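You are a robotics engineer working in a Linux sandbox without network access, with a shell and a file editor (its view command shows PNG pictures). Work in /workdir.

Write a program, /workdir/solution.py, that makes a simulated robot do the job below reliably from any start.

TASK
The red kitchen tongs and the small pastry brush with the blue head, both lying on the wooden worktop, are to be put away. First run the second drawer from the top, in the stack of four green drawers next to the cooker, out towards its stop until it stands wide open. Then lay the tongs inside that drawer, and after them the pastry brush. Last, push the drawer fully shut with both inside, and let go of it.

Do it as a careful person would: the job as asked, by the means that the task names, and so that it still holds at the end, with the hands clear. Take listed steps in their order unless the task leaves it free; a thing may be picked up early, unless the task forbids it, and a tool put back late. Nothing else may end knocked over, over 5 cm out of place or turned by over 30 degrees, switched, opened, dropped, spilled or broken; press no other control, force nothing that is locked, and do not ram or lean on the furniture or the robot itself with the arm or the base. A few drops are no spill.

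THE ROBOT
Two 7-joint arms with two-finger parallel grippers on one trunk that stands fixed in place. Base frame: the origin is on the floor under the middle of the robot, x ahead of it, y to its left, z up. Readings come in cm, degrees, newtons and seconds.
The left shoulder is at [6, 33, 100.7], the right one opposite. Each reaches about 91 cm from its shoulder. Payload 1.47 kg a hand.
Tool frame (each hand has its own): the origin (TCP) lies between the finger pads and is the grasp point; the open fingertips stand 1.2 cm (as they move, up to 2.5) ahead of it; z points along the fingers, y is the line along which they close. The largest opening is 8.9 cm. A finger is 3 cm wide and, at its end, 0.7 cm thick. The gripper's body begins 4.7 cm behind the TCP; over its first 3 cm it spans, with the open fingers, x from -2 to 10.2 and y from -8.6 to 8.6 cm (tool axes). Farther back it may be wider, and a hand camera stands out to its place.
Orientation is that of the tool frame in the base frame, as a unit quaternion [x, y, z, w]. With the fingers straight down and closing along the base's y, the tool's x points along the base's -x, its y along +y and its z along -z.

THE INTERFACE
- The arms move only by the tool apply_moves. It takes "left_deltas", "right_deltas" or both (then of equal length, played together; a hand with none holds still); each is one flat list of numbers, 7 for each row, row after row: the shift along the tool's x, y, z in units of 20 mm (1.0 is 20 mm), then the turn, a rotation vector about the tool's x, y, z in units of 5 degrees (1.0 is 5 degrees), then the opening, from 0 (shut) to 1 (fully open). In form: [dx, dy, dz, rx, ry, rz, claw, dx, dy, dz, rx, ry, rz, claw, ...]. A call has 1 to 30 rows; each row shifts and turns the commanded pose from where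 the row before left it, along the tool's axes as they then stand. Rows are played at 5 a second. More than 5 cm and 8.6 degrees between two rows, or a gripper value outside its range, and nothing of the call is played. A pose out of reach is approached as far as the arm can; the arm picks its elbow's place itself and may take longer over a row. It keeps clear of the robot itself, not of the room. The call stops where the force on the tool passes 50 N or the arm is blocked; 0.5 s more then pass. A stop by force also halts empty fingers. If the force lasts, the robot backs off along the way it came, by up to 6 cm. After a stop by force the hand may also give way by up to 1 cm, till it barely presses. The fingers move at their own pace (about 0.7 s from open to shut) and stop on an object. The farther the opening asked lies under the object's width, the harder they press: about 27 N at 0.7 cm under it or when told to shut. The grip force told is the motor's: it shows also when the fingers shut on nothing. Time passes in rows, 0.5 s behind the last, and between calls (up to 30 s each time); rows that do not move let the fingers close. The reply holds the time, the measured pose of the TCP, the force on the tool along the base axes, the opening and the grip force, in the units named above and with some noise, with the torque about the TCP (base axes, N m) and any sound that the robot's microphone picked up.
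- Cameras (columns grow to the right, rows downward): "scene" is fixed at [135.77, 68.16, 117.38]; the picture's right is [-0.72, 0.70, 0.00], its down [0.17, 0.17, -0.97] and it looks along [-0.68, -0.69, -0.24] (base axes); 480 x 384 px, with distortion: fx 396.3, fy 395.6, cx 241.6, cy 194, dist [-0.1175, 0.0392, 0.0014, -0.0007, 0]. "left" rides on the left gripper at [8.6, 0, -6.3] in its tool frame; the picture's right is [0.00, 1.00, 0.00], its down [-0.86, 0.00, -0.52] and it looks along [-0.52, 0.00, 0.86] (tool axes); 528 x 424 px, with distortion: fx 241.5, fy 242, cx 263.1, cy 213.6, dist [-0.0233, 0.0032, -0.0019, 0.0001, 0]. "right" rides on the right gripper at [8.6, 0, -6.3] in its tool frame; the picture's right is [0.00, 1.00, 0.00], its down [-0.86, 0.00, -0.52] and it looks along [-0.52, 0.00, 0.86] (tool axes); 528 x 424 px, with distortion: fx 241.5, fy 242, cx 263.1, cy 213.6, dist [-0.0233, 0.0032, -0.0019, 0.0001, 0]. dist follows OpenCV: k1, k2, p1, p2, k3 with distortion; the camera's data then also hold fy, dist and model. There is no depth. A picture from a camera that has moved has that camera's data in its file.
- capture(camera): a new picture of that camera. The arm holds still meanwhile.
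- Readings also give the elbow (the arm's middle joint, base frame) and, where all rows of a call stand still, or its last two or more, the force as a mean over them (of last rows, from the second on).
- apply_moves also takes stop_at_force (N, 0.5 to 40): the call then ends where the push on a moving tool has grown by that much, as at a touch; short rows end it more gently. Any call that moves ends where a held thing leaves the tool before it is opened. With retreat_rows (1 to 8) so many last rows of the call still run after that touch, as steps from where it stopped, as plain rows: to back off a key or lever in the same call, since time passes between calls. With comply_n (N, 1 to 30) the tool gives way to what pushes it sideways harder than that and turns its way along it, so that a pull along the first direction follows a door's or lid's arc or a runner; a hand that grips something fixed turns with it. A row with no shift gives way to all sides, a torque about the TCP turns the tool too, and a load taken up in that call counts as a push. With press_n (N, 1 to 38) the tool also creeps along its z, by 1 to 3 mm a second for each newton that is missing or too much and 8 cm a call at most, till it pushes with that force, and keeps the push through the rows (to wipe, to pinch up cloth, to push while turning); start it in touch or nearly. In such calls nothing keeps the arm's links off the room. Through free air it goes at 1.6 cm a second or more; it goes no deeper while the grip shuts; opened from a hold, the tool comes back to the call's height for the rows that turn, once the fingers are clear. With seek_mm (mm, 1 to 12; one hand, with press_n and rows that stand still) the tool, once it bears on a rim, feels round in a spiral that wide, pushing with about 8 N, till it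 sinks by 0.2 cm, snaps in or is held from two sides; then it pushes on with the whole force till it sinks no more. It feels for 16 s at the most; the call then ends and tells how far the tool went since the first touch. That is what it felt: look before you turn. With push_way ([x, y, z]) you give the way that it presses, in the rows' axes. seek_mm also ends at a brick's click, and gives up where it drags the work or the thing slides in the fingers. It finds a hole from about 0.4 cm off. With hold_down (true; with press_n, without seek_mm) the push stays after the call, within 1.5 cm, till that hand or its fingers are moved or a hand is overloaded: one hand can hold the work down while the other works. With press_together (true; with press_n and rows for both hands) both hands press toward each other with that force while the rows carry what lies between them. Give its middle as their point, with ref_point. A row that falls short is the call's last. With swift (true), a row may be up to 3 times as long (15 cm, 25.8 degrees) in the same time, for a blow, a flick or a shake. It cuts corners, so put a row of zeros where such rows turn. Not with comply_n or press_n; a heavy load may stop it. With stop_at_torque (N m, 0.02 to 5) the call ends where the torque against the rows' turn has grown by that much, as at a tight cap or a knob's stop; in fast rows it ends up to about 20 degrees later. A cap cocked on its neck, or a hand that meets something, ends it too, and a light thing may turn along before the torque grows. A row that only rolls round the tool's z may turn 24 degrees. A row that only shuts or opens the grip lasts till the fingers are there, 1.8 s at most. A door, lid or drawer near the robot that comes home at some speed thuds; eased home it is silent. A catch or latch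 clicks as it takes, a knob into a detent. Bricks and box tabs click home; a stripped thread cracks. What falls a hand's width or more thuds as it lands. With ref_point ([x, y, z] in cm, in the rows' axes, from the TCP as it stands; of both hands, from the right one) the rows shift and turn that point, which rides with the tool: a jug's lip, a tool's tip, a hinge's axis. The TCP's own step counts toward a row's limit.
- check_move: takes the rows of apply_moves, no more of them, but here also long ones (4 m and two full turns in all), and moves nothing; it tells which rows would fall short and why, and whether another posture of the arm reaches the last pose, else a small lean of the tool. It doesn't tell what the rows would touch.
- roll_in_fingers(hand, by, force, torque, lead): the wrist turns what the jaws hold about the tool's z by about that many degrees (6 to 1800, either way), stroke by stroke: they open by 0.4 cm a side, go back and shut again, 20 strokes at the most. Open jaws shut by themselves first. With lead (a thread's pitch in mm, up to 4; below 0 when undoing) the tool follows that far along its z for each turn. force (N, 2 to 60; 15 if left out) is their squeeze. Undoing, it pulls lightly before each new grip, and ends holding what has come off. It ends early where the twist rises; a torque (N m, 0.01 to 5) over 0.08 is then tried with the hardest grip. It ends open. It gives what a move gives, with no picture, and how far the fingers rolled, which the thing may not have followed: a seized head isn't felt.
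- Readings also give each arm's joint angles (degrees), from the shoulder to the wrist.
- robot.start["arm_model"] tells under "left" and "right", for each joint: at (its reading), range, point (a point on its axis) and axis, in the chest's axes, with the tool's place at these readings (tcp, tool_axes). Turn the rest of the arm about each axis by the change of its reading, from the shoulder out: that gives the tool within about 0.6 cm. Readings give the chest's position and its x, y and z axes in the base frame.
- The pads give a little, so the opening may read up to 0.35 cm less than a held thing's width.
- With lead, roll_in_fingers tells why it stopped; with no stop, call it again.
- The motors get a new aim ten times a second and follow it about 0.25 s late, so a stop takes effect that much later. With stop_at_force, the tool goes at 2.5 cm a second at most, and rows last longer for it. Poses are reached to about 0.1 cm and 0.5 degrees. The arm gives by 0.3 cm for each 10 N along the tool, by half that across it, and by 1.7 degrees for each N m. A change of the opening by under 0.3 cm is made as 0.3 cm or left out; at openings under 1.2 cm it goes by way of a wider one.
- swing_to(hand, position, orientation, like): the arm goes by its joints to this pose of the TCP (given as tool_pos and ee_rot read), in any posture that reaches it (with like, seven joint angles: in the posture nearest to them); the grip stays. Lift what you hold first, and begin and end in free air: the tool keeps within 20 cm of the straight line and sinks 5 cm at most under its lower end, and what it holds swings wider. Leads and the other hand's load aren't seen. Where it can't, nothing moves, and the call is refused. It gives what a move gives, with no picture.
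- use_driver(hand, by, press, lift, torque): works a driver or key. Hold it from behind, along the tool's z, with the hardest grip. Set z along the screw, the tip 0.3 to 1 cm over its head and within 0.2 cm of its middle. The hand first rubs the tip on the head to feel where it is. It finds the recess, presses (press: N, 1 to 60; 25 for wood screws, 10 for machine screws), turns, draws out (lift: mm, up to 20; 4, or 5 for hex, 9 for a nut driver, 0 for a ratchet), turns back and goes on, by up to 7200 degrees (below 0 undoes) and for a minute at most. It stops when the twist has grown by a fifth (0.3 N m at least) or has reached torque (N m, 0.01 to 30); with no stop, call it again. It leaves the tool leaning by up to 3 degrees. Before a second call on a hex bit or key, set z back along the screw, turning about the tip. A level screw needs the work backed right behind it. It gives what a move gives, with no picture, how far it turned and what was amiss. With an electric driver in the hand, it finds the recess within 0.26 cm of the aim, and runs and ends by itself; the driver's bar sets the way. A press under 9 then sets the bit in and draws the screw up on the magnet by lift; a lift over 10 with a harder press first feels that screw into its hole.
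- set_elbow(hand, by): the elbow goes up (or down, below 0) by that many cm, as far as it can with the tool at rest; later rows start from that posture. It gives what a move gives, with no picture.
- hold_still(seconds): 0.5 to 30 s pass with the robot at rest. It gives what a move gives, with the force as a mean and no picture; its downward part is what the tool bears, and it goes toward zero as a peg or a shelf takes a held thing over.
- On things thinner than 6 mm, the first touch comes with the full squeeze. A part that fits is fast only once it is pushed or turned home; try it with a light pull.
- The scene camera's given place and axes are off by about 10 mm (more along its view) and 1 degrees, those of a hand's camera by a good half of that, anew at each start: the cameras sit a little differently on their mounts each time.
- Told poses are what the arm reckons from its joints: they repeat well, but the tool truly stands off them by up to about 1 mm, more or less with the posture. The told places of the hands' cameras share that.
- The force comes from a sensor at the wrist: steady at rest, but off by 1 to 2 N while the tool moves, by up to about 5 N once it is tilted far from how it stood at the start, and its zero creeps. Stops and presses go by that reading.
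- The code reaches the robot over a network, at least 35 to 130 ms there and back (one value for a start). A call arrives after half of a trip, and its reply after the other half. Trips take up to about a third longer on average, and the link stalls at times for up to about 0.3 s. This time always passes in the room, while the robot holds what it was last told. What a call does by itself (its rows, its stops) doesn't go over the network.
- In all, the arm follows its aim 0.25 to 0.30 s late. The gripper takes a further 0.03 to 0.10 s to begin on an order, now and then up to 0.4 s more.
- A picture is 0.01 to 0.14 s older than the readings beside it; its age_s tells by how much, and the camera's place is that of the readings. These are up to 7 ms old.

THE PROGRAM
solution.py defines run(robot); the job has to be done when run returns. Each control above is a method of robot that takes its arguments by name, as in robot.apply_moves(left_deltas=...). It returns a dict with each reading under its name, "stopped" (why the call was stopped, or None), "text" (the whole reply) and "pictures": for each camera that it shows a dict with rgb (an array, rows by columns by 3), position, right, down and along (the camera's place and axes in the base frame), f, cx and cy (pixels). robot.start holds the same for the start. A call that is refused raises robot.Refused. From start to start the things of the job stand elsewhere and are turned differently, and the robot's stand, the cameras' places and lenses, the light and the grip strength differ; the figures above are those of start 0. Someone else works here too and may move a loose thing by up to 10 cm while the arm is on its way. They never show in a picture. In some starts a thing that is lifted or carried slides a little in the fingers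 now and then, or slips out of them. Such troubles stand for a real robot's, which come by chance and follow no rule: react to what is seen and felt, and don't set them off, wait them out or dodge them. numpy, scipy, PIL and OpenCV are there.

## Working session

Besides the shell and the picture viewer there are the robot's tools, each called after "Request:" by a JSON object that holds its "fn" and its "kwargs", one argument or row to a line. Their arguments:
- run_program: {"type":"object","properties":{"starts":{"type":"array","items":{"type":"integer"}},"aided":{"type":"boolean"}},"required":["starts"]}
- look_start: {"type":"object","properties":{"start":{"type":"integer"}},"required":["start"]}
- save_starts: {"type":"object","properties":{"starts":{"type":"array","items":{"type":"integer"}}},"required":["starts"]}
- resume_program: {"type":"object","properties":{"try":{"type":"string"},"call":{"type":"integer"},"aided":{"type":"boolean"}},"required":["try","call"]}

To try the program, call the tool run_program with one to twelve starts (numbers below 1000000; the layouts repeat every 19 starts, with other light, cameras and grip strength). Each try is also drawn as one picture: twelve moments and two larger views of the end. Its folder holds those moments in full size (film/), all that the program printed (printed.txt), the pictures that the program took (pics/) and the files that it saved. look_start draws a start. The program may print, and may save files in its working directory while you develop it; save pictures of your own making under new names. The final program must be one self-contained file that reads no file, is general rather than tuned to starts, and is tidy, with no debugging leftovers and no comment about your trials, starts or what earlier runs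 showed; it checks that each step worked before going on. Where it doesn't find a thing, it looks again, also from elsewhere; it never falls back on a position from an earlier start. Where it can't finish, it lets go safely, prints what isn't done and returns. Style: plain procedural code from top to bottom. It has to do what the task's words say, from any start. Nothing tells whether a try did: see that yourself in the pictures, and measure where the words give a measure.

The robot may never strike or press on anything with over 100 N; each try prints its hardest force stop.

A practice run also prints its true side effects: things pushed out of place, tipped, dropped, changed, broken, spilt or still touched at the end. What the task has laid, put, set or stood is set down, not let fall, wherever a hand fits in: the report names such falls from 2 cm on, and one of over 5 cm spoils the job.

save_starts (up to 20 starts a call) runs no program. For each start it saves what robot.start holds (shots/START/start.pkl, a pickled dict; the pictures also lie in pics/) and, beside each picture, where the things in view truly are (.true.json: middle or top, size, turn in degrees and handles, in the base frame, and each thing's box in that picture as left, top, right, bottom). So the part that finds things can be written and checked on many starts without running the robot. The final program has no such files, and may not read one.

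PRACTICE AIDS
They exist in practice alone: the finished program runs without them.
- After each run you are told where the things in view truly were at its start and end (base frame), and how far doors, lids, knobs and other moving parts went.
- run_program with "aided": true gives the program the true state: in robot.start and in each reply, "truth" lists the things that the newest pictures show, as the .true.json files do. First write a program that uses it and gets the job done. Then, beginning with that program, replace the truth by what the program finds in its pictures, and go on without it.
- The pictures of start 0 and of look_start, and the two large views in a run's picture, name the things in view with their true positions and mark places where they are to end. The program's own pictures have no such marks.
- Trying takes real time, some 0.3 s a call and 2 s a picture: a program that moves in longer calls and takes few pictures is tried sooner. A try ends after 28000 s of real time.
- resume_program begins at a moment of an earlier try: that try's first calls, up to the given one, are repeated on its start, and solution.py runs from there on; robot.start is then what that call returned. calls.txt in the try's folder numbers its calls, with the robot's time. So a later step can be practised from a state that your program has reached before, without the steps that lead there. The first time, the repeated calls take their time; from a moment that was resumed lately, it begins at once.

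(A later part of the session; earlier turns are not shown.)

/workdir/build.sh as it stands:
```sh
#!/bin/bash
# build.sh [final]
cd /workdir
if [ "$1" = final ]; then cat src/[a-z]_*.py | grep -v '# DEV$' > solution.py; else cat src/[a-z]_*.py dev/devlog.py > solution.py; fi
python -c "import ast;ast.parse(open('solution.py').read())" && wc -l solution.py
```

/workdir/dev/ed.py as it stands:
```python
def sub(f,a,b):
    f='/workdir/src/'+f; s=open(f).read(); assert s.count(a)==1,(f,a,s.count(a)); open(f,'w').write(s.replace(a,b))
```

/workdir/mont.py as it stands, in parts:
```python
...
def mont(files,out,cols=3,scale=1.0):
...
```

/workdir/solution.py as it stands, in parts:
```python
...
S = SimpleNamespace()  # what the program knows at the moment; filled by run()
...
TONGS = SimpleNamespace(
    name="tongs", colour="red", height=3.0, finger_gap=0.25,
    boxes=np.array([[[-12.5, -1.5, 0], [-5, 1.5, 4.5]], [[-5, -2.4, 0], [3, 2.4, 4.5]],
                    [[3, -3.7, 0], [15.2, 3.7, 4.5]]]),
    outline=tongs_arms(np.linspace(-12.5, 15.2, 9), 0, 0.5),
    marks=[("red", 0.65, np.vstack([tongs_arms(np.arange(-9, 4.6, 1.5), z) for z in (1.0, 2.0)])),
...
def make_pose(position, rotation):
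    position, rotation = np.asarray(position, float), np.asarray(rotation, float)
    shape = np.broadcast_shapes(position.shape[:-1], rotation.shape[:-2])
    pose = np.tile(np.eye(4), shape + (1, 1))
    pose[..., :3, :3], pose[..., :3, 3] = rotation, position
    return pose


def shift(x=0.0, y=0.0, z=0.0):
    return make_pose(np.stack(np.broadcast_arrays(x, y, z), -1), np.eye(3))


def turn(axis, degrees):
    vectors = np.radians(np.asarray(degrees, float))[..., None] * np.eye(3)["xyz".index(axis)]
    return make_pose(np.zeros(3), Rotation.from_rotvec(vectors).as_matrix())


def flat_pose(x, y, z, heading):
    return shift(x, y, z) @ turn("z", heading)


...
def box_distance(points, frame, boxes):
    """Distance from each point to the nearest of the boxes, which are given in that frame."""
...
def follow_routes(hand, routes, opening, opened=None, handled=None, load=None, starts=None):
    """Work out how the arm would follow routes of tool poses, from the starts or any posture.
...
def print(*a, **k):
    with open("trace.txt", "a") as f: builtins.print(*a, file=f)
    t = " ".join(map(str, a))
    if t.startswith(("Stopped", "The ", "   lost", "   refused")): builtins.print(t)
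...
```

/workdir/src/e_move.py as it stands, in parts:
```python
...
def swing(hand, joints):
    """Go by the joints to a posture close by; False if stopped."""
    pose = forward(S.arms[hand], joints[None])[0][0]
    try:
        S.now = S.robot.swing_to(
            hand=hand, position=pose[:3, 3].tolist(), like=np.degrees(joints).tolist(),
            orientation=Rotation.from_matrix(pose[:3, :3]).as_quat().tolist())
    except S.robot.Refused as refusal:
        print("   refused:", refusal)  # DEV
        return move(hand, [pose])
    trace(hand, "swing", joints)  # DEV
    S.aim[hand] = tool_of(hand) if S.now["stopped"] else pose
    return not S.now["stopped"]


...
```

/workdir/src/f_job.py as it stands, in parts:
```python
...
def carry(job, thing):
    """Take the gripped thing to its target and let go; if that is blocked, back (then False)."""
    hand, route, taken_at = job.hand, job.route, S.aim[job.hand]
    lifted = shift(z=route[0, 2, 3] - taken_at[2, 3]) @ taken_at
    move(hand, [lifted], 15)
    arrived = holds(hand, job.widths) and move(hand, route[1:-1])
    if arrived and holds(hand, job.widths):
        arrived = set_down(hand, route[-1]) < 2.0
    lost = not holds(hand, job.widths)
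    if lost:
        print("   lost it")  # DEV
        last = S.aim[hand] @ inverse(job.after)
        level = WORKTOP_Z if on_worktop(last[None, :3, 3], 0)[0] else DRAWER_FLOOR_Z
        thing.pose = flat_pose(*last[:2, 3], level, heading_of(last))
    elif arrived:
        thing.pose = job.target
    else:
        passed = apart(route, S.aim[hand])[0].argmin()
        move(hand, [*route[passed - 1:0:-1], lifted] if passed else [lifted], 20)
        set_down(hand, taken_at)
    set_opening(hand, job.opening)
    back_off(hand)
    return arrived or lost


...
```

```bash
cd /workdir && cat > /tmp/e.py <<'EOF'
exec(open('/workdir/dev/ed.py').read())
sub('e_move.py', '''    except S.robot.Refused as refusal:
        print("   refused:", refusal)  # DEV
''', '''    except S.robot.Refused:
        print("   refused")  # DEV
''')
sub('f_job.py', '''        print("   lost it")  # DEV
''', '''        print(f"The {thing.name} slipped out of the fingers; looking where it lies.")
''')
sub('f_job.py', '''    else:
        passed = apart''', '''    else:
        print(f"The way was blocked; laying the {thing.name} back.")
        passed = apart''')
EOF
python /tmp/e.py && ./build.sh final && awk 'length>100{print FILENAME": "FNR": "length}' solution.py; python -m pyflakes solution.py 2>&1 | head; python -m pycodestyle --max-line-length=105 solution.py 2>&1 | head; grep -n "#" solution.py | cut -c1-140; python - <<'EOF'
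import ast,re,collections
src=open('/workdir/solution.py').read()
t=ast.parse(src)
names=collections.Counter(re.findall(r'[A-Za-z_][A-Za-z_0-9]*',src))
for n in t.body:
    if isinstance(n,ast.FunctionDef) and names[n.name]<2: print('unused fn',n.name)
    if isinstance(n,ast.Assign):
        for x in n.targets:
            if isinstance(x,ast.Name) and names[x.id]<2: print('unused',x.id)
for f in [n for n in ast.walk(t) if isinstance(n,ast.FunctionDef)]:
    st={x.id for x in ast.walk(f) if isinstance(x,ast.Name) and isinstance(x.ctx,ast.Store)}|{a.arg for a in f.args.args}
    ld={x.id for x in ast.walk(f) if isinstance(x,ast.Name) and isinstance(x.ctx,ast.Load)}
    u=st-ld-{'_'}
    if u: print(f.name,u)
EOF
```

```text
1287 solution.py
solution.py: 411: 101
solution.py: 724: 103
solution.py: 775: 101
solution.py: 793: 107
solution.py: 872: 105
solution.py: 903: 104
python3.13: No module named pyflakes
python3.13: No module named pycodestyle
16:S = SimpleNamespace()  # what the program knows at the moment; filled by run()
18:# ---------------------------------------------------------------- shapes
24:BAR_WIDTHS = (0.6, 2.2)  # the fingers' opening on the handle lies between these
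25:GIVE = 0.02  # by how many cm the arm yields to a newton
33:# Boxes are given by two opposite corners.
35:    [[-70, -22, 0], [-4, 260, 84]],       # base units
36:    [[-70, -22, 83], [0, 260, 87]],       # worktop
37:    [[-5, -9, 75.2], [0.7, 9, 76.8]],     # top handle
38:    [[-5, -9, 35], [0.7, 9, 50]],         # lower handles
39:    [[-5, 19, 0], [-0.5, 65, 83]],        # dishwasher
40:    [[-5, 24, 62], [3, 60, 68]],          # its handle
41:    [[-70, -85, 0], [2.5, -22.5, 87]],    # cooker
42:    [[0, -85, 35], [6.5, -25, 74]],       # its handle and towel
43:    [[-90, -200, 0], [-59, 260, 250]],    # wall
44:    [[-70, -80, 134.5], [-18, -17, 250]],  # hood
45:    [[-70, -80, 141], [-26, 260, 250]],   # wall cupboards
46:    [[-70, -20, 128], [-42, 260, 250]],   # rail under them
47:    [[-44.5, 58.5, 87], [-19.5, 68.5, 99]],  # fruit bowl
50:    [[-60, 52, 87], [-40, 80, 116]],      # coffee press and carton
51:    [[135, -200, 0], [300, 260, 250]],    # far side of the aisle
54:    [[-55, -16.5, 56], [-5.8, 16.5, 59.2]],   # floor
55:    [[-55, -16.5, 56], [-5.8, -15, 66]],      # sides
57:    [[-7, -19.2, 56], [-4, 19.2, 69.4]],      # front
58:    [[-4, -9, 61.6], [0.7, 9, 63.2]],         # handle
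62:    [[-13, -46.5, 66.5], [18.5, 46.5, 74]],   # plate, with room to spare
63:    [[-8, -8, 0], [8, 8, 67]],                # column
64:    [[-13, -4, 74], [-5, 4, 165]],            # mast
65:    [[-13, -8, 152], [8, 8, 180]],            # head
66:    [[-0.5, 26.5, 74], [12.5, 39.5, 94]],     # arm bases
69:# Housing, wrist and camera as balls (x, y, z, radius) in the tool frame.
110:# A mark is (colour, weight, points): that colour speaks for or against a pose there.
122:# A thing's frame lies on its support, under its balance point, with x along it.
123:# A grip is (x, y, heading, width, width when gripped, greatest sideways lean, greatest
124:# skew, cost).  Those that cost WEAK_GRIP or more only bring a thing nearer on the worktop.
159:# ---------------------------------------------------------------- poses
213:# ---------------------------------------------------------------- seeing
312:        usable = np.linalg.norm(rays_a - rays_b, axis=1) > 0.02  # not on the gripper itself
419:# ---------------------------------------------------------------- planning
421:# The joint angles that plans keep within, well inside the arm's own ranges.
699:    ray = np.array([-0.63, 0, 0.777])  # passes well clear of the fingers
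835:    if on_top(targets[0]):  # it has to stay up there even if the fingers don't line it up
896:# ---------------------------------------------------------------- moving
1009:# ---------------------------------------------------------------- the job
1017:    S.doubt = dict.fromkeys(HANDS, 0.5)  # about how the cameras sit, in cm or degrees
1021:    S.vague = 8.0  # how far the furniture may stand from where it is thought to be
1082:        elif reached < 2.5:  # the drawer's catch is still to be overcome
```

```bash
cd /workdir && for n in 411 724 775 793 872 903; do sed -n ${n}p solution.py; done
```

```text
        guesses = flat_pose(x, y, level, S.rng.uniform(-180, 180, count)) @ shift(-model_x, -model_y)
    facing = turn("y", -90) @ turn("z", 90) @ turn("y", yaw) @ turn("z", S.rng.choice([0, 180], count))
    """At most so many places on the open part of the drawer's floor, and their gaps to its walls."""
        free = np.array([(box_distance(outlines, pose, TONGS.boxes).min(1) > 2).mean() for pose in places])
            which, track, extra = follow_routes(hand, routes[batch], grips.opening[batch], handled=thing)
    return make_pose(S.now[hand + "_tool_pos"], Rotation.from_quat(S.now[hand + "_ee_rot"]).as_matrix())
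```

```bash
cd /workdir && cat > /tmp/e.py <<'EOF'
exec(open('/workdir/dev/ed.py').read())
sub('b_see.py', '''        guesses = flat_pose(x, y, level, S.rng.uniform(-180, 180, count)) @ shift(-model_x, -model_y)
''', '''        headings = S.rng.uniform(-180, 180, count)
        guesses = flat_pose(x, y, level, headings) @ shift(-model_x, -model_y)
''')
sub('d_choose.py', '''    facing = turn("y", -90) @ turn("z", 90) @ turn("y", yaw) @ turn("z", S.rng.choice([0, 180], count))
''', '''    flip = S.rng.choice([0, 180], count)
    facing = turn("y", -90) @ turn("z", 90) @ turn("y", yaw) @ turn("z", flip)
''')
sub('d_choose.py', '''"""At most so many places on the open part of the drawer's floor, and their gaps to its walls."""''',
 '''"""Up to so many places on the open part of the drawer's floor, and their gaps to the walls."""''')
sub('d_choose.py', '''        free = np.array([(box_distance(outlines, pose, TONGS.boxes).min(1) > 2).mean() for pose in places])
''', '''        free = np.mean([box_distance(outlines, pose, TONGS.boxes).min(1) > 2 for pose in places], 1)
''')
sub('d_choose.py', '''            which, track, extra = follow_routes(hand, routes[batch], grips.opening[batch], handled=thing)
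''', '''            which, track, extra = follow_routes(
                hand, routes[batch], grips.opening[batch], handled=thing)
''')
sub('e_move.py', '''    return make_pose(S.now[hand + "_tool_pos"], Rotation.from_quat(S.now[hand + "_ee_rot"]).as_matrix())
''', '''    rotation = Rotation.from_quat(S.now[hand + "_ee_rot"]).as_matrix()
    return make_pose(S.now[hand + "_tool_pos"], rotation)
''')
EOF
python /tmp/e.py && ./build.sh final && awk 'length>100{print FILENAME": "FNR": "length}' solution.py; grep -c DEV solution.py; cp solution.py final_v1.py
```

```text
1291 solution.py
0
```

Request:
{"fn": "run_program", "kwargs": {
  "starts": [380,381,382,383,384,385,386,387,388,389]
}}

```text
start 380: the program ran to its end; ended at 340 s after 130 calls; force stops 0; side effects: none; picture: runs/015_start380/film.png
truly, at the start (base frame, cm): second left kitchen unit drawer middle [88.9, -28.8, 61.0], slid to 0.0 (shut 0.0, open 45.5); tongs middle [91.4, -11.6, 88.5], turned 151.0 degrees; pastry brush middle [73.1, -33.1, 87.6], turned 114.0 degrees; lemon middle [49.9, -75.9, 94.7], turned 169.0 degrees; clementine middle [47.1, -75.2, 89.8], turned 135.0 degrees; fruit bowl middle [49.5, -79.2, 90.9], turned 135.0 degrees; clementine middle [52.8, -76.2, 89.7], turned 136.0 degrees; pepper middle [49.8, -83.0, 91.2], turned 164.0 degrees; banana middle [56.6, -80.5, 94.2], turned 175.0 degrees; coffee press lid middle [64.0, -88.0, 104.6], turned 135.0 degrees; coffee press plunger middle [64.0, -88.0, 93.6], slid to 12.5 (shut 0.0, open 12.5)
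truly, at the end (base frame, cm): second left kitchen unit drawer middle [88.9, -28.8, 61.0], slid to -0.0 (shut 0.0, open 45.5); lemon middle [49.9, -75.9, 94.7], turned 169.0 degrees; dishwasher program dial middle [48.9, -36.6, 75.1], turned to 0.0 degrees (shut 0.0, open 240.0); fruit bowl middle [49.5, -79.2, 90.9], turned 135.0 degrees
truly, parts that move: second left kitchen unit drawer slides from 0 (shut) to 455 (open) mm: 0 at the start, 0 to 455 on the way, -0 at the end; coffee press plunger slides from 0 (shut) to 125 (open) mm: 125 at the start, 125 to 125 on the way, 125 at the end; dishwasher program dial turns from 0 (shut) to 240 (open) degrees: 0 at the start, 0 to 0 on the way, 0 at the end; cooker front right knob turns from 180 (shut) to 0 (open) degrees: 180 at the start, 180 to 180 on the way, 180 at the end; top left kitchen unit drawer slides from 0 (shut) to 455 (open) mm: 0 at the start, 0 to 0 on the way, 0 at the end; cooker back right knob turns from 180 (shut) to 0 (open) degrees: 180 at the start, 180 to 180 on the way, 180 at the end; dishwasher power button slides from 0 (shut) to 2 (open) mm: -0 at the start, -0 to -0 on the way, -0 at the end; third left kitchen unit drawer slides from 0 (shut) to 455 (open) mm: 0 at the start, 0 to 0 on the way, 0 at the end
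The tongs and the pastry brush are in the drawer, and the drawer is shut.

start 381: the program ran to its end; ended at 363 s after 159 calls; force stops 0; side effects: none; picture: runs/015_start381/film.png
truly, at the start (base frame, cm): second left kitchen unit drawer middle [85.4, -25.3, 61.0], slid to 0.0 (shut 0.0, open 45.5); tongs middle [81.6, -11.3, 88.5], turned -75.0 degrees; pastry brush middle [62.8, -33.8, 87.6], turned 35.0 degrees; dishwasher program dial middle [45.4, -33.1, 75.1], turned to 0.0 degrees (shut 0.0, open 240.0); dishwasher power button middle [53.1, -26.6, 74.5], slid to -0.0 (shut 0.0, open 0.2)
truly, at the end (base frame, cm): second left kitchen unit drawer middle [85.4, -25.3, 61.0], slid to 0.0 (shut 0.0, open 45.5); lemon middle [46.3, -72.4, 94.7], turned 169.0 degrees; clementine middle [43.6, -71.7, 89.8], turned 135.0 degrees; clementine middle [49.2, -72.7, 89.7], turned 136.0 degrees; fruit bowl middle [46.0, -75.7, 90.9], turned 135.0 degrees; pepper middle [46.2, -79.5, 91.2], turned 164.0 degrees; banana middle [53.0, -76.9, 94.2], turned 175.0 degrees; dishwasher program dial middle [45.4, -33.1, 75.1], turned to 0.0 degrees (shut 0.0, open 240.0)
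truly, parts that move: second left kitchen unit drawer slides from 0 (shut) to 455 (open) mm: 0 at the start, 0 to 455 on the way, 0 at the end; dishwasher program dial turns from 0 (shut) to 240 (open) degrees: 0 at the start, 0 to 0 on the way, 0 at the end; dishwasher power button slides from 0 (shut) to 2 (open) mm: -0 at the start, -0 to -0 on the way, -0 at the end; dishwasher start button slides from 0 (shut) to 2 (open) mm: -0 at the start, -0 to -0 on the way, -0 at the end; cooker front right knob turns from 180 (shut) to 0 (open) degrees: 180 at the start, 180 to 180 on the way, 180 at the end; top left kitchen unit drawer slides from 0 (shut) to 455 (open) mm: 0 at the start, 0 to 0 on the way, 0 at the end; cooker back right knob turns from 180 (shut) to 0 (open) degrees: 180 at the start, 180 to 180 on the way, 180 at the end; oven temperature knob turns from 0 (shut) to 260 (open) degrees: -0 at the start, -0 to -0 on the way, -0 at the end
The pastry brush slipped out of the fingers; looking where it lies.
The tongs and the pastry brush are in the drawer, and the drawer is shut.

start 382: the program ran to its end; ended at 292 s after 127 calls; force stops 0; side effects: none; picture: runs/015_start382/film.png
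truly, at the start (base frame, cm): second left kitchen unit drawer middle [81.8, 28.8, 61.0], slid to 0.0 (shut 0.0, open 45.5); tongs middle [81.0, 39.6, 88.5], turned 119.0 degrees; pastry brush middle [86.4, 3.1, 87.6], turned -165.0 degrees; cooker front right knob middle [43.3, 33.0, 78.7], turned to 180.0 degrees (shut 180.0, open 0.0); cooker back right knob middle [37.7, 38.7, 78.7], turned to 180.0 degrees (shut 180.0, open 0.0); oven temperature knob middle [31.3, 45.0, 78.7], turned to -0.0 degrees (shut 0.0, open 260.0); oven function knob middle [24.9, 51.4, 78.7], turned to -0.0 degrees (shut 0.0, open 90.0)
truly, at the end (base frame, cm): second left kitchen unit drawer middle [81.8, 28.8, 61.0], slid to -0.0 (shut 0.0, open 45.5); tongs middle [87.4, 26.9, 60.7], turned 55.0 degrees; pastry brush middle [80.9, 38.2, 59.8], turned -118.0 degrees; oven temperature knob middle [31.3, 45.0, 78.7], turned to -0.0 degrees (shut 0.0, open 260.0); oven function knob middle [24.9, 51.4, 78.7], turned to -0.0 degrees (shut 0.0, open 90.0); cooker back left knob middle [18.6, 57.8, 78.7], turned to 180.0 degrees (shut 180.0, open 0.0); cooker front right knob middle [43.3, 33.0, 78.7], turned to 180.0 degrees (shut 180.0, open 0.0); hood visor middle [53.5, 67.0, 137.3], slid to 11.5 (shut 0.0, open 11.5)
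truly, parts that move: second left kitchen unit drawer slides from 0 (shut) to 455 (open) mm: 0 at the start, 0 to 455 on the way, -0 at the end; cooker front right knob turns from 180 (shut) to 0 (open) degrees: 180 at the start, 180 to 180 on the way, 180 at the end; cooker back right knob turns from 180 (shut) to 0 (open) degrees: 180 at the start, 180 to 180 on the way, 180 at the end; oven temperature knob turns from 0 (shut) to 260 (open) degrees: -0 at the start, -0 to -0 on the way, -0 at the end; oven function knob turns from 0 (shut) to 90 (open) degrees: -0 at the start, -0 to -0 on the way, -0 at the end; cooker back left knob turns from 180 (shut) to 0 (open) degrees: 180 at the start, 180 to 180 on the way, 180 at the end; hood visor slides from 0 (shut) to 115 (open) mm: 115 at the start, 115 to 115 on the way, 115 at the end; cooker front left knob turns from 180 (shut) to 0 (open) degrees: 180 at the start, 180 to 180 on the way, 180 at the end
The tongs and the pastry brush are in the drawer, and the drawer is shut.

start 383: the program ran to its end; ended at 365 s after 156 calls; force stops 0; side effects: none; picture: runs/015_start383/film.png
truly, at the start (base frame, cm): second left kitchen unit drawer middle [85.4, -25.3, 61.0], slid to 0.0 (shut 0.0, open 45.5); tongs middle [79.0, -41.7, 88.5], turned 137.0 degrees; pastry brush middle [57.5, -45.0, 87.6], turned 140.0 degrees; dishwasher program dial middle [45.4, -33.1, 75.1], turned to 0.0 degrees (shut 0.0, open 240.0); dishwasher power button middle [53.1, -26.6, 74.5], slid to -0.0 (shut 0.0, open 0.2)
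truly, at the end (base frame, cm): second left kitchen unit drawer middle [85.4, -25.3, 61.0], slid to -0.0 (shut 0.0, open 45.5); lemon middle [46.3, -72.4, 94.7], turned 169.0 degrees; clementine middle [43.6, -71.7, 89.8], turned 135.0 degrees; clementine middle [49.2, -72.7, 89.7], turned 136.0 degrees; fruit bowl middle [46.0, -75.7, 90.9], turned 135.0 degrees; pepper middle [46.2, -79.5, 91.2], turned 164.0 degrees; banana middle [53.0, -76.9, 94.2], turned 175.0 degrees; dishwasher program dial middle [45.4, -33.1, 75.1], turned to 0.0 degrees (shut 0.0, open 240.0)
truly, parts that move: second left kitchen unit drawer slides from 0 (shut) to 455 (open) mm: 0 at the start, 0 to 455 on the way, -0 at the end; dishwasher program dial turns from 0 (shut) to 240 (open) degrees: 0 at the start, 0 to 0 on the way, 0 at the end; dishwasher power button slides from 0 (shut) to 2 (open) mm: -0 at the start, -0 to -0 on the way, -0 at the end; dishwasher start button slides from 0 (shut) to 2 (open) mm: -0 at the start, -0 to -0 on the way, -0 at the end; cooker front right knob turns from 180 (shut) to 0 (open) degrees: 180 at the start, 180 to 180 on the way, 180 at the end; cooker back right knob turns from 180 (shut) to 0 (open) degrees: 180 at the start, 180 to 180 on the way, 180 at the end; top left kitchen unit drawer slides from 0 (shut) to 455 (open) mm: 0 at the start, 0 to 0 on the way, 0 at the end; third left kitchen unit drawer slides from 0 (shut) to 455 (open) mm: 0 at the start, 0 to 0 on the way, 0 at the end
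The tongs slipped out of the fingers; looking where it lies.
The tongs slipped out of the fingers; looking where it lies.
The tongs and the pastry brush are in the drawer, and the drawer is shut.

start 384: the program ran to its end; ended at 286 s after 113 calls; force stops 0; side effects: none; picture: runs/015_start384/film.png
truly, at the start (base frame, cm): second left kitchen unit drawer middle [42.5, -78.2, 61.0], slid to 0.0 (shut 0.0, open 45.5); tongs middle [56.1, -91.8, 88.5], turned -69.0 degrees; pastry brush middle [14.7, -88.7, 87.6], turned -130.0 degrees; fruit bowl middle [-21.0, -86.0, 90.9], turned 90.0 degrees; coffee press lid middle [-17.0, -102.5, 104.6], turned 90.0 degrees; dishwasher program dial middle [8.7, -55.5, 75.1], turned to 0.0 degrees (shut 0.0, open 240.0); coffee press middle [-17.0, -105.1, 95.8], turned 90.0 degrees
truly, at the end (base frame, cm): second left kitchen unit drawer middle [42.5, -78.2, 61.0], slid to -0.0 (shut 0.0, open 45.5); tongs middle [48.4, -80.1, 60.7], turned -85.0 degrees; dishwasher power button middle [18.7, -56.4, 74.5], slid to -0.0 (shut 0.0, open 0.2); dishwasher program dial middle [8.7, -55.5, 75.1], turned to 0.0 degrees (shut 0.0, open 240.0)
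truly, parts that move: second left kitchen unit drawer slides from 0 (shut) to 455 (open) mm: 0 at the start, 0 to 455 on the way, -0 at the end; dishwasher program dial turns from 0 (shut) to 240 (open) degrees: 0 at the start, 0 to 0 on the way, 0 at the end; dishwasher power button slides from 0 (shut) to 2 (open) mm: -0 at the start, -0 to -0 on the way, -0 at the end; cooker front right knob turns from 180 (shut) to 0 (open) degrees: 180 at the start, 180 to 180 on the way, 180 at the end; cooker back right knob turns from 180 (shut) to 0 (open) degrees: 180 at the start, 180 to 180 on the way, 180 at the end; top left kitchen unit drawer slides from 0 (shut) to 455 (open) mm: 0 at the start, 0 to 0 on the way, 0 at the end; third left kitchen unit drawer slides from 0 (shut) to 455 (open) mm: 0 at the start, 0 to 0 on the way, 0 at the end; oven temperature knob turns from 0 (shut) to 260 (open) degrees: -0 at the start, -0 to -0 on the way, -0 at the end
The tongs and the pastry brush are in the drawer, and the drawer is shut.

start 385: the program ran to its end; ended at 285 s after 111 calls; force stops 0; side effects: none; picture: runs/015_start385/film.png
truly, at the start (base frame, cm): second left kitchen unit drawer middle [85.4, -25.3, 61.0], slid to 0.0 (shut 0.0, open 45.5); tongs middle [81.7, -6.7, 88.5], turned 15.0 degrees; pastry brush middle [39.5, -50.7, 87.6], turned 172.0 degrees; lemon middle [46.3, -72.4, 94.7], turned 169.0 degrees; clementine middle [43.6, -71.7, 89.8], turned 135.0 degrees; fruit bowl middle [46.0, -75.7, 90.9], turned 135.0 degrees; clementine middle [49.2, -72.7, 89.7], turned 136.0 degrees; pepper middle [46.2, -79.5, 91.2], turned 164.0 degrees; banana middle [53.0, -76.9, 94.2], turned 175.0 degrees; coffee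 press lid middle [60.5, -84.5, 104.6], turned 135.0 degrees; coffee press plunger middle [60.5, -84.5, 93.6], slid to 12.5 (shut 0.0, open 12.5); coffee press middle [62.3, -86.3, 95.8], turned 135.0 degrees; oat box middle [50.6, -101.5, 99.2], turned 127.0 degrees
truly, at the end (base frame, cm): second left kitchen unit drawer middle [85.4, -25.3, 61.0], slid to 0.0 (shut 0.0, open 45.5); lemon middle [46.3, -72.4, 94.7], turned 169.0 degrees; clementine middle [43.6, -71.7, 89.8], turned 135.0 degrees; clementine middle [49.2, -72.7, 89.7], turned 136.0 degrees; fruit bowl middle [46.0, -75.7, 90.9], turned 135.0 degrees; dishwasher program dial middle [45.4, -33.1, 75.1], turned to 0.0 degrees (shut 0.0, open 240.0); pepper middle [46.2, -79.5, 91.2], turned 164.0 degrees; banana middle [53.0, -76.9, 94.2], turned 175.0 degrees
truly, parts that move: second left kitchen unit drawer slides from 0 (shut) to 455 (open) mm: 0 at the start, 0 to 455 on the way, 0 at the end; coffee press plunger slides from 0 (shut) to 125 (open) mm: 125 at the start, 125 to 125 on the way, 125 at the end; dishwasher program dial turns from 0 (shut) to 240 (open) degrees: 0 at the start, 0 to 0 on the way, 0 at the end; cooker front right knob turns from 180 (shut) to 0 (open) degrees: 180 at the start, 180 to 180 on the way, 180 at the end; cooker back right knob turns from 180 (shut) to 0 (open) degrees: 180 at the start, 180 to 180 on the way, 180 at the end; top left kitchen unit drawer slides from 0 (shut) to 455 (open) mm: 0 at the start, 0 to 0 on the way, 0 at the end; oven temperature knob turns from 0 (shut) to 260 (open) degrees: -0 at the start, -0 to -0 on the way, -0 at the end; dishwasher power button slides from 0 (shut) to 2 (open) mm: -0 at the start, -0 to -0 on the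 way, -0 at the end
The tongs and the pastry brush are in the drawer, and the drawer is shut.

start 386: the program ran to its end; ended at 308 s after 127 calls; force stops 0; side effects: none; picture: runs/015_start386/film.png
truly, at the start (base frame, cm): second left kitchen unit drawer middle [81.8, -28.8, 61.0], slid to 0.0 (shut 0.0, open 45.5); tongs middle [90.2, -23.8, 88.5], turned 170.0 degrees; pastry brush middle [48.9, -35.8, 87.6], turned 17.0 degrees; lemon middle [42.8, -75.9, 94.7], turned 169.0 degrees; clementine middle [40.0, -75.2, 89.8], turned 135.0 degrees; fruit bowl middle [42.4, -79.2, 90.9], turned 135.0 degrees; clementine middle [45.7, -76.2, 89.7], turned 136.0 degrees; pepper middle [42.7, -83.0, 91.2], turned 164.0 degrees; banana middle [49.5, -80.5, 94.2], turned 175.0 degrees; coffee press lid middle [56.9, -88.0, 104.6], turned 135.0 degrees; coffee press plunger middle [56.9, -88.0, 93.6], slid to 12.5 (shut 0.0, open 12.5); coffee press middle [58.7, -89.9, 95.8], turned 135.0 degrees
truly, at the end (base frame, cm): second left kitchen unit drawer middle [81.8, -28.8, 61.0], slid to 0.0 (shut 0.0, open 45.5); lemon middle [42.8, -75.9, 94.7], turned 169.0 degrees; dishwasher start button middle [24.8, -54.9, 74.5], slid to -0.0 (shut 0.0, open 0.2); dishwasher program dial middle [41.8, -36.6, 75.1], turned to 0.0 degrees (shut 0.0, open 240.0); fruit bowl middle [42.4, -79.2, 90.9], turned 135.0 degrees; banana middle [49.5, -80.5, 94.2], turned 175.0 degrees; pepper middle [42.7, -83.0, 91.2], turned 164.0 degrees
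truly, parts that move: second left kitchen unit drawer slides from 0 (shut) to 455 (open) mm: 0 at the start, 0 to 455 on the way, 0 at the end; coffee press plunger slides from 0 (shut) to 125 (open) mm: 125 at the start, 125 to 125 on the way, 125 at the end; dishwasher program dial turns from 0 (shut) to 240 (open) degrees: 0 at the start, 0 to 0 on the way, 0 at the end; dishwasher power button slides from 0 (shut) to 2 (open) mm: -0 at the start, -0 to -0 on the way, -0 at the end; cooker front right knob turns from 180 (shut) to 0 (open) degrees: 180 at the start, 180 to 180 on the way, 180 at the end; cooker back right knob turns from 180 (shut) to 0 (open) degrees: 180 at the start, 180 to 180 on the way, 180 at the end; top left kitchen unit drawer slides from 0 (shut) to 455 (open) mm: 0 at the start, 0 to 0 on the way, 0 at the end; dishwasher door turns from 0 (shut) to 88 (open) degrees: -0 at the start, -0 to -0 on the way, -0 at the end
The tongs and the pastry brush are in the drawer, and the drawer is shut.

start 387: the program ran to its end; ended at 296 s after 130 calls; force stops 0; side effects: none; picture: runs/015_start387/film.png
truly, at the start (base frame, cm): second left kitchen unit drawer middle [88.9, 21.7, 61.0], slid to 0.0 (shut 0.0, open 45.5); tongs middle [66.2, 26.4, 88.5], turned -135.0 degrees; pastry brush middle [76.4, 21.9, 87.6], turned 56.0 degrees; cooker front right knob middle [50.4, 25.9, 78.7], turned to 180.0 degrees (shut 180.0, open 0.0); cooker back right knob middle [44.7, 31.6, 78.7], turned to 180.0 degrees (shut 180.0, open 0.0)
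truly, at the end (base frame, cm): second left kitchen unit drawer middle [88.9, 21.7, 61.0], slid to 0.0 (shut 0.0, open 45.5); tongs middle [88.1, 23.9, 60.7], turned -120.0 degrees; pastry brush middle [97.1, 24.8, 59.8], turned 53.0 degrees; oven temperature knob middle [38.4, 38.0, 78.7], turned to -0.0 degrees (shut 0.0, open 260.0); cooker back right knob middle [44.7, 31.6, 78.7], turned to 180.0 degrees (shut 180.0, open 0.0); cooker front right knob middle [50.4, 25.9, 78.7], turned to 180.0 degrees (shut 180.0, open 0.0); hood visor middle [60.6, 59.9, 137.3], slid to 11.5 (shut 0.0, open 11.5)
truly, parts that move: second left kitchen unit drawer slides from 0 (shut) to 455 (open) mm: 0 at the start, 0 to 455 on the way, 0 at the end; cooker front right knob turns from 180 (shut) to 0 (open) degrees: 180 at the start, 180 to 180 on the way, 180 at the end; cooker back right knob turns from 180 (shut) to 0 (open) degrees: 180 at the start, 180 to 180 on the way, 180 at the end; oven temperature knob turns from 0 (shut) to 260 (open) degrees: -0 at the start, -0 to -0 on the way, -0 at the end; oven function knob turns from 0 (shut) to 90 (open) degrees: -0 at the start, -0 to -0 on the way, -0 at the end; cooker back left knob turns from 180 (shut) to 0 (open) degrees: 180 at the start, 180 to 180 on the way, 180 at the end; hood visor slides from 0 (shut) to 115 (open) mm: 115 at the start, 115 to 115 on the way, 115 at the end; cooker front left knob turns from 180 (shut) to 0 (open) degrees: 180 at the start, 180 to 180 on the way, 180 at the end
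The tongs and the pastry brush are in the drawer, and the drawer is shut.

start 388: the program ran to its end; ended at 313 s after 129 calls; force stops 0; side effects: none; picture: runs/015_start388/film.png
truly, at the start (base frame, cm): second left kitchen unit drawer middle [85.4, -25.3, 61.0], slid to 0.0 (shut 0.0, open 45.5); tongs middle [69.5, -19.5, 88.3], turned -85.0 degrees; pastry brush middle [56.2, -34.0, 87.6], turned -32.0 degrees; dishwasher program dial middle [45.4, -33.1, 75.1], turned to 0.0 degrees (shut 0.0, open 240.0); dishwasher power button middle [53.1, -26.6, 74.5], slid to -0.0 (shut 0.0, open 0.2)
truly, at the end (base frame, cm): second left kitchen unit drawer middle [85.4, -25.3, 61.0], slid to 0.0 (shut 0.0, open 45.5); lemon middle [46.3, -72.4, 94.7], turned 169.0 degrees; clementine middle [43.6, -71.7, 89.8], turned 135.0 degrees; clementine middle [49.2, -72.7, 89.7], turned 136.0 degrees; fruit bowl middle [46.0, -75.7, 90.9], turned 135.0 degrees; pepper middle [46.2, -79.5, 91.2], turned 164.0 degrees; banana middle [53.0, -76.9, 94.2], turned 175.0 degrees; dishwasher program dial middle [45.4, -33.1, 75.1], turned to 0.0 degrees (shut 0.0, open 240.0)
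truly, parts that move: second left kitchen unit drawer slides from 0 (shut) to 455 (open) mm: 0 at the start, 0 to 455 on the way, 0 at the end; dishwasher program dial turns from 0 (shut) to 240 (open) degrees: 0 at the start, 0 to 0 on the way, 0 at the end; dishwasher power button slides from 0 (shut) to 2 (open) mm: -0 at the start, -0 to -0 on the way, -0 at the end; dishwasher start button slides from 0 (shut) to 2 (open) mm: -0 at the start, -0 to -0 on the way, -0 at the end; top left kitchen unit drawer slides from 0 (shut) to 455 (open) mm: 0 at the start, 0 to 0 on the way, 0 at the end; cooker front right knob turns from 180 (shut) to 0 (open) degrees: 180 at the start, 180 to 180 on the way, 180 at the end; cooker back right knob turns from 180 (shut) to 0 (open) degrees: 180 at the start, 180 to 180 on the way, 180 at the end; oven temperature knob turns from 0 (shut) to 260 (open) degrees: -0 at the start, -0 to -0 on the way, -0 at the end
The tongs and the pastry brush are in the drawer, and the drawer is shut.

start 389: the program ran to its end; ended at 361 s after 156 calls; force stops 0; side effects: none; picture: runs/015_start389/film.png
truly, at the start (base frame, cm): second left kitchen unit drawer middle [85.4, -25.3, 61.0], slid to 0.0 (shut 0.0, open 45.5); tongs middle [82.1, -11.9, 88.5], turned -7.0 degrees; pastry brush middle [54.8, -39.4, 87.6], turned 14.0 degrees; dishwasher program dial middle [45.4, -33.1, 75.1], turned to 0.0 degrees (shut 0.0, open 240.0); dishwasher power button middle [53.1, -26.6, 74.5], slid to -0.0 (shut 0.0, open 0.2); dishwasher start button middle [28.3, -51.4, 74.5], slid to -0.0 (shut 0.0, open 0.2)
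truly, at the end (base frame, cm): second left kitchen unit drawer middle [85.4, -25.3, 61.0], slid to 0.0 (shut 0.0, open 45.5); lemon middle [46.3, -72.4, 94.7], turned 169.0 degrees; clementine middle [43.6, -71.7, 89.8], turned 135.0 degrees; clementine middle [49.2, -72.7, 89.7], turned 136.0 degrees; fruit bowl middle [46.0, -75.7, 90.9], turned 135.0 degrees; pepper middle [46.2, -79.5, 91.2], turned 164.0 degrees; banana middle [53.0, -76.9, 94.2], turned 175.0 degrees; dishwasher program dial middle [45.4, -33.1, 75.1], turned to 0.0 degrees (shut 0.0, open 240.0)
truly, parts that move: second left kitchen unit drawer slides from 0 (shut) to 455 (open) mm: 0 at the start, 0 to 455 on the way, 0 at the end; dishwasher program dial turns from 0 (shut) to 240 (open) degrees: 0 at the start, 0 to 0 on the way, 0 at the end; dishwasher power button slides from 0 (shut) to 2 (open) mm: -0 at the start, -0 to -0 on the way, -0 at the end; dishwasher start button slides from 0 (shut) to 2 (open) mm: -0 at the start, -0 to -0 on the way, -0 at the end; cooker front right knob turns from 180 (shut) to 0 (open) degrees: 180 at the start, 180 to 180 on the way, 180 at the end; top left kitchen unit drawer slides from 0 (shut) to 455 (open) mm: 0 at the start, 0 to 0 on the way, 0 at the end; cooker back right knob turns from 180 (shut) to 0 (open) degrees: 180 at the start, 180 to 180 on the way, 180 at the end; oven temperature knob turns from 0 (shut) to 260 (open) degrees: -0 at the start, -0 to -0 on the way, -0 at the end
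The pastry brush slipped out of the fingers; looking where it lies.
The tongs and the pastry brush are in the drawer, and the drawer is shut.
```

View /workdir/runs/015_start383/film.png

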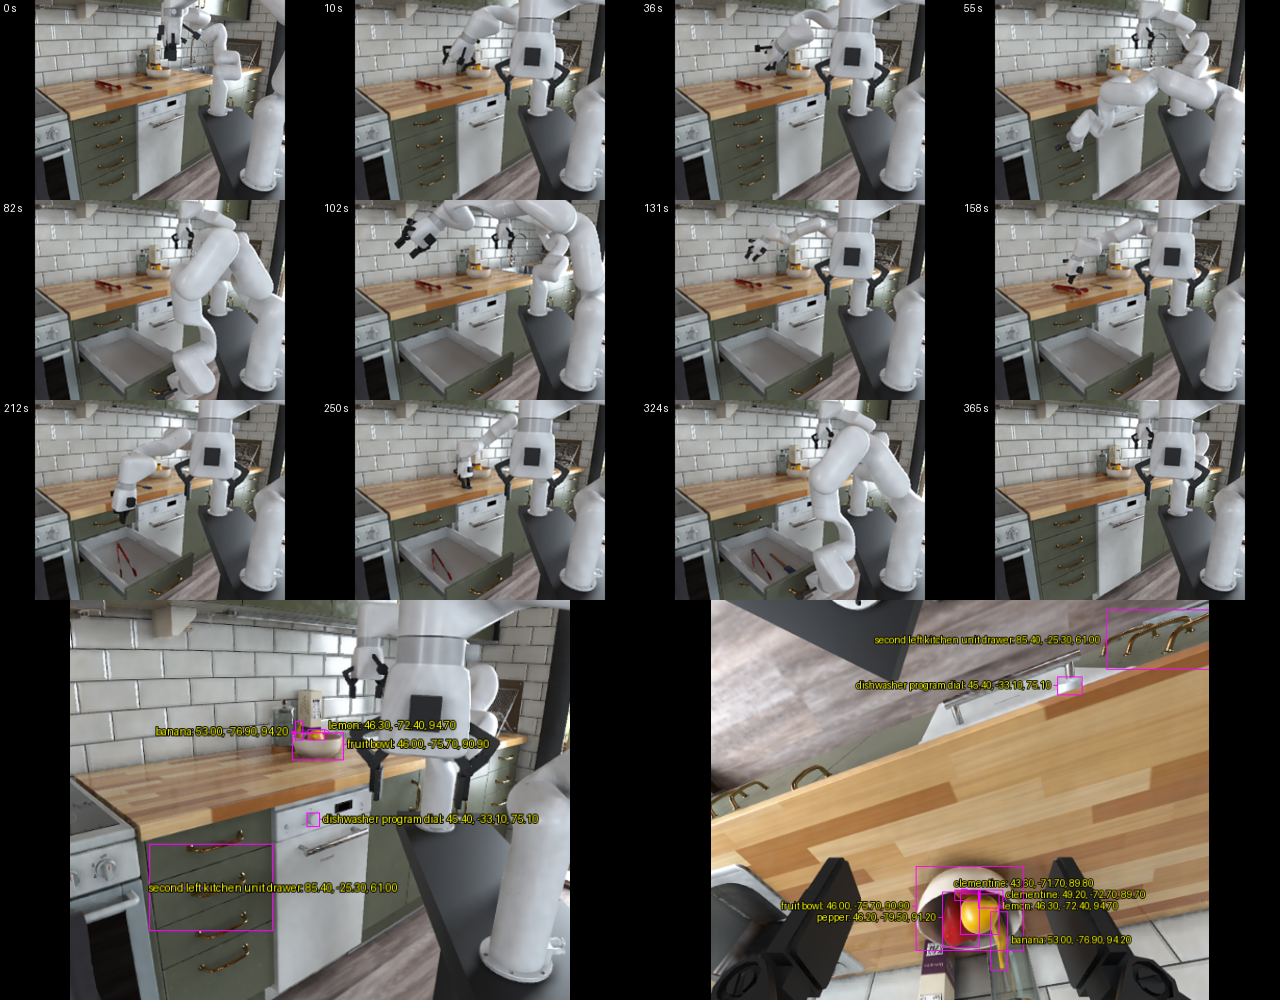

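```bash
cd /workdir && ls runs/015_start383 runs/015_start383/pics | head -70; cat mont.py; head -c 1500 runs/015_start383/calls.txt
```

```text
runs/015_start383:
calls.txt
film
film.png
pics
printed.txt
solution.py

runs/015_start383/pics:
000_left.json
000_left.png
000_right.json
000_right.png
000_scene.json
000_scene.png
004_scene.json
004_scene.png
005_left.json
005_left.png
006_right.json
006_right.png
011_right.json
011_right.png
014_right.json
014_right.png
016_right.json
016_right.png
021_right.json
021_right.png
026_right.json
026_right.png
058_left.json
058_left.png
067_left.json
067_left.png
076_right.json
076_right.png
081_right.json
081_right.png
084_right.json
084_right.png
089_right.json
089_right.png
092_right.json
092_right.png
095_right.json
095_right.png
110_right.json
110_right.png
113_right.json
113_right.png
116_right.json
116_right.png
131_right.json
131_right.png
135_right.json
135_right.png
139_right.json
139_right.png
141_right.json
141_right.png
158_right.json
158_right.png
184_left.json
184_left.png
import sys,cv2,numpy as np,glob,os
def mont(files,out,cols=3,scale=1.0):
    ims=[]
    for f in files:
        i=cv2.imread(f) if isinstance(f,str) else f.copy()
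        i=cv2.resize(i,(int(528*scale),int(424*scale)),interpolation=cv2.INTER_AREA if scale<1 else cv2.INTER_CUBIC)
        if isinstance(f,str): cv2.putText(i,os.path.basename(f)[:-4],(3,14),0,0.5,(0,255,255),1)
        ims.append(i)
    while len(ims)%cols: ims.append(np.zeros_like(ims[0]))
    cv2.imwrite(out,np.vstack([np.hstack(ims[r:r+cols]) for r in range(0,len(ims),cols)]))
if __name__=='__main__':
    mont(sys.argv[3:],'/workdir/v.jpg',int(sys.argv[1]),float(sys.argv[2]))
1 2.6 s swing_to
2 5.0 s swing_to
3 5.1 s capture
4 5.2 s capture
5 5.4 s capture
6 7.9 s swing_to
7 10.1 s swing_to
8 12.3 s swing_to
9 12.3 s capture
10 15.2 s swing_to
11 15.3 s capture
12 18.1 s swing_to
13 18.2 s capture
14 20.5 s swing_to
15 22.0 s swing_to
16 23.5 s swing_to
17 23.6 s capture
18 26.6 s swing_to
19 28.4 s swing_to
20 30.2 s swing_to
21 30.2 s capture
22 36.4 s swing_to
23 39.3 s swing_to
24 41.4 s swing_to
25 43.6 s swing_to
26 44.8 s swing_to
27 46.0 s swing_to
28 48.0 s swing_to
29 49.5 s swing_to
30 50.7 s apply_moves
31 54.1 s apply_moves
32 55.3 s apply_moves
33 57.0 s apply_moves
34 60.8 s apply_moves
35 64.6 s apply_moves
36 68.4 s apply_moves
37 72.2 s apply_moves
38 76.0 s apply_moves
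39 76.8 s apply_moves
40 80.5 s apply_moves
41 82.1 s apply_moves
42 82.9 s apply_moves
43 83.9 s apply_moves
44 86.7 s apply_moves
45 86.7 s capture
46 88.7 s swing_to
47 90.9 s swing_to
48 93.1 s swing_to
49 94.5 s swing_to
50 97.1 s swing_to
51 99.0 s apply_moves
52 99.1 s capture
53 102.2 s swing_to
54 104.2 s swing_to
55 106.1 s swing_to
56 108.4 s swing_to
57 111.3 s swing_to
58 113.4 s swing_to
59 113.5 s capture
60 117.2 s swing_to
61 118.6 s swing_to
62 119.5 s apply_moves
63 119.6 s capture
64 123.8 s apply_moves
65 123.8 s capture
66 129.5 s apply_moves
67 131.3 s swing_to
68 132.3 s apply_moves
69 132.4 s capture
70 135.3 s swing_to
71 136.3 s apply_moves
72 136.3 s capture
73 140.0 s apply_moves
74 140.1 s capture
75 142.4 s apply_moves
76 146.8 s app
```

```bash
cd /workdir && cat > dev/ends.py <<'EOF'
import sys,glob,os,json
sys.path.insert(0,'/workdir')
import cv2,numpy as np
from mont import mont
ims=[]
for d in sys.argv[1:]:
    pics=sorted(glob.glob(d+'/pics/*.png'))
    i=cv2.imread(pics[-2]); cv2.putText(i,d[-8:].strip('_start')+' '+os.path.basename(pics[-2]),(3,24),0,0.8,(0,255,255),2); ims.append(i)
mont(ims,'/workdir/v.jpg',4,0.7)
EOF
python dev/ends.py runs/015_start*; cp v.jpg v1.jpg; python mont.py 4 0.7 runs/015_start383/pics/{081,084,089,092,095,110,116,131}_right.png; sed -n 76,110p runs/015_start383/calls.txt | tr '\n' ';'
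```

```text
76 146.8 s apply_moves;77 147.7 s apply_moves;78 149.3 s apply_moves;79 151.4 s apply_moves;80 158.4 s apply_moves;81 159.8 s apply_moves;82 164.8 s apply_moves;83 166.6 s swing_to;84 168.4 s swing_to;85 169.4 s apply_moves;86 169.4 s capture;87 173.6 s swing_to;88 174.6 s apply_moves;89 174.7 s capture;90 178.2 s apply_moves;91 178.3 s capture;92 180.9 s apply_moves;93 185.2 s apply_moves;94 186.1 s apply_moves;95 188.4 s apply_moves;96 190.5 s apply_moves;97 212.1 s apply_moves;98 213.5 s apply_moves;99 218.4 s apply_moves;100 221.0 s swing_to;101 223.5 s swing_to;102 224.5 s apply_moves;103 224.5 s capture;104 227.2 s swing_to;105 229.6 s swing_to;106 231.5 s swing_to;107 231.6 s capture;108 236.9 s swing_to;109 238.2 s apply_moves;110 238.2 s capture;
```

View /workdir/v1.jpg

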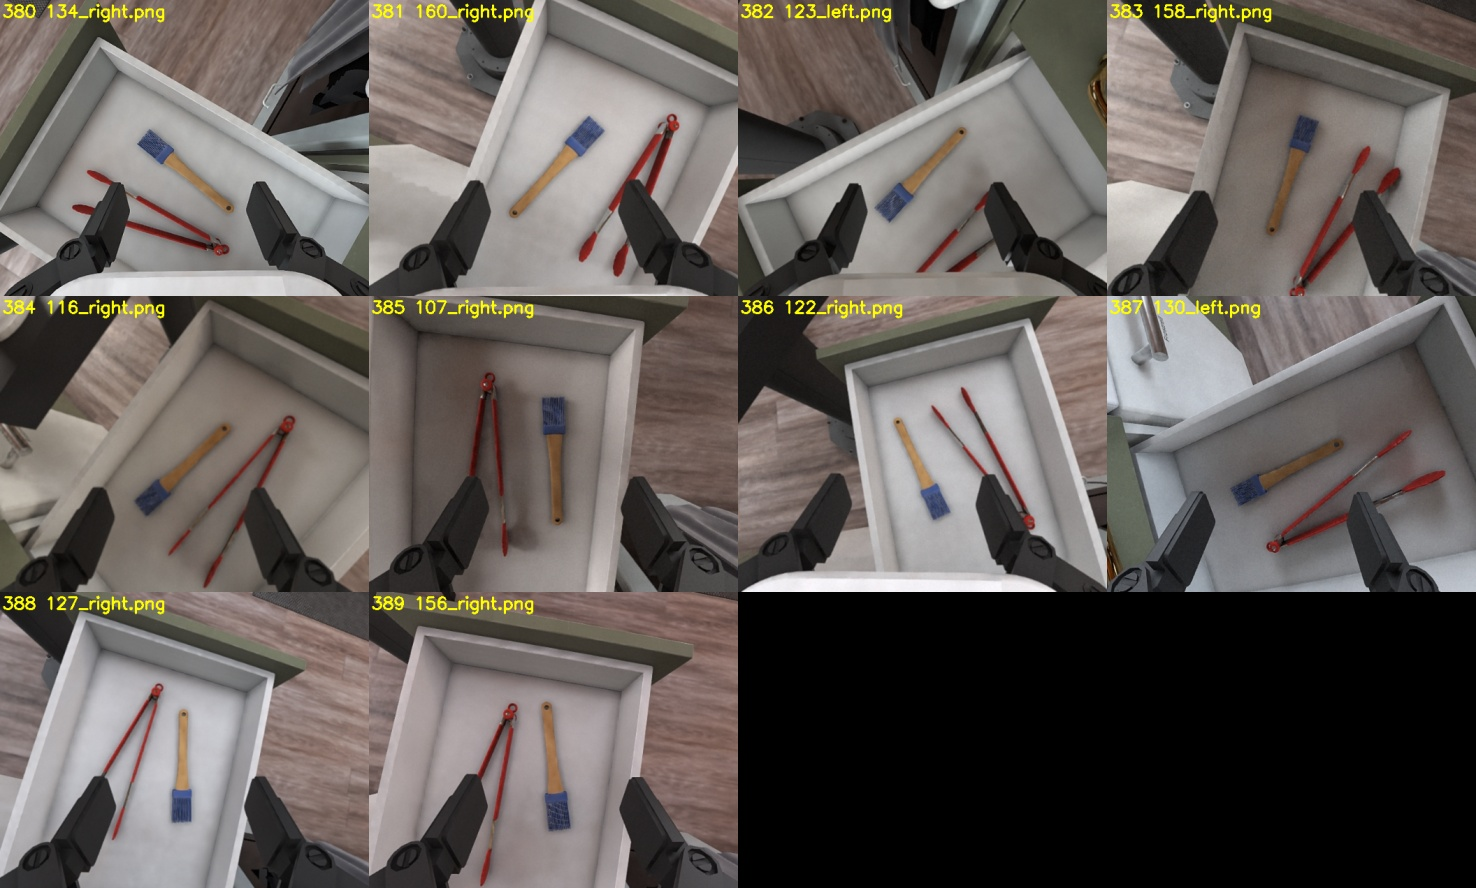

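View /workdir/v.jpg

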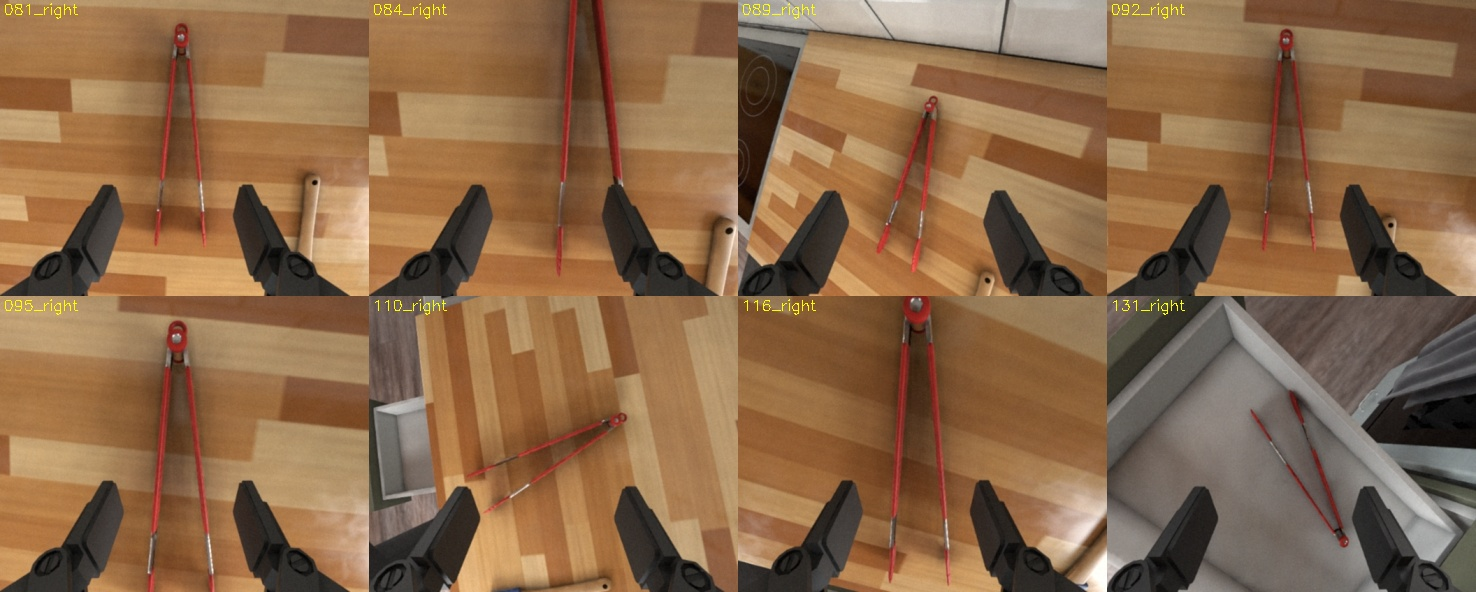

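```bash
cd /workdir && for s in 381 389; do ls runs/015_start$s/pics/*.png | tail -11 | head -10; done > /tmp/l; python mont.py 5 0.56 $(cat /tmp/l)
```

```text
(no output)
```

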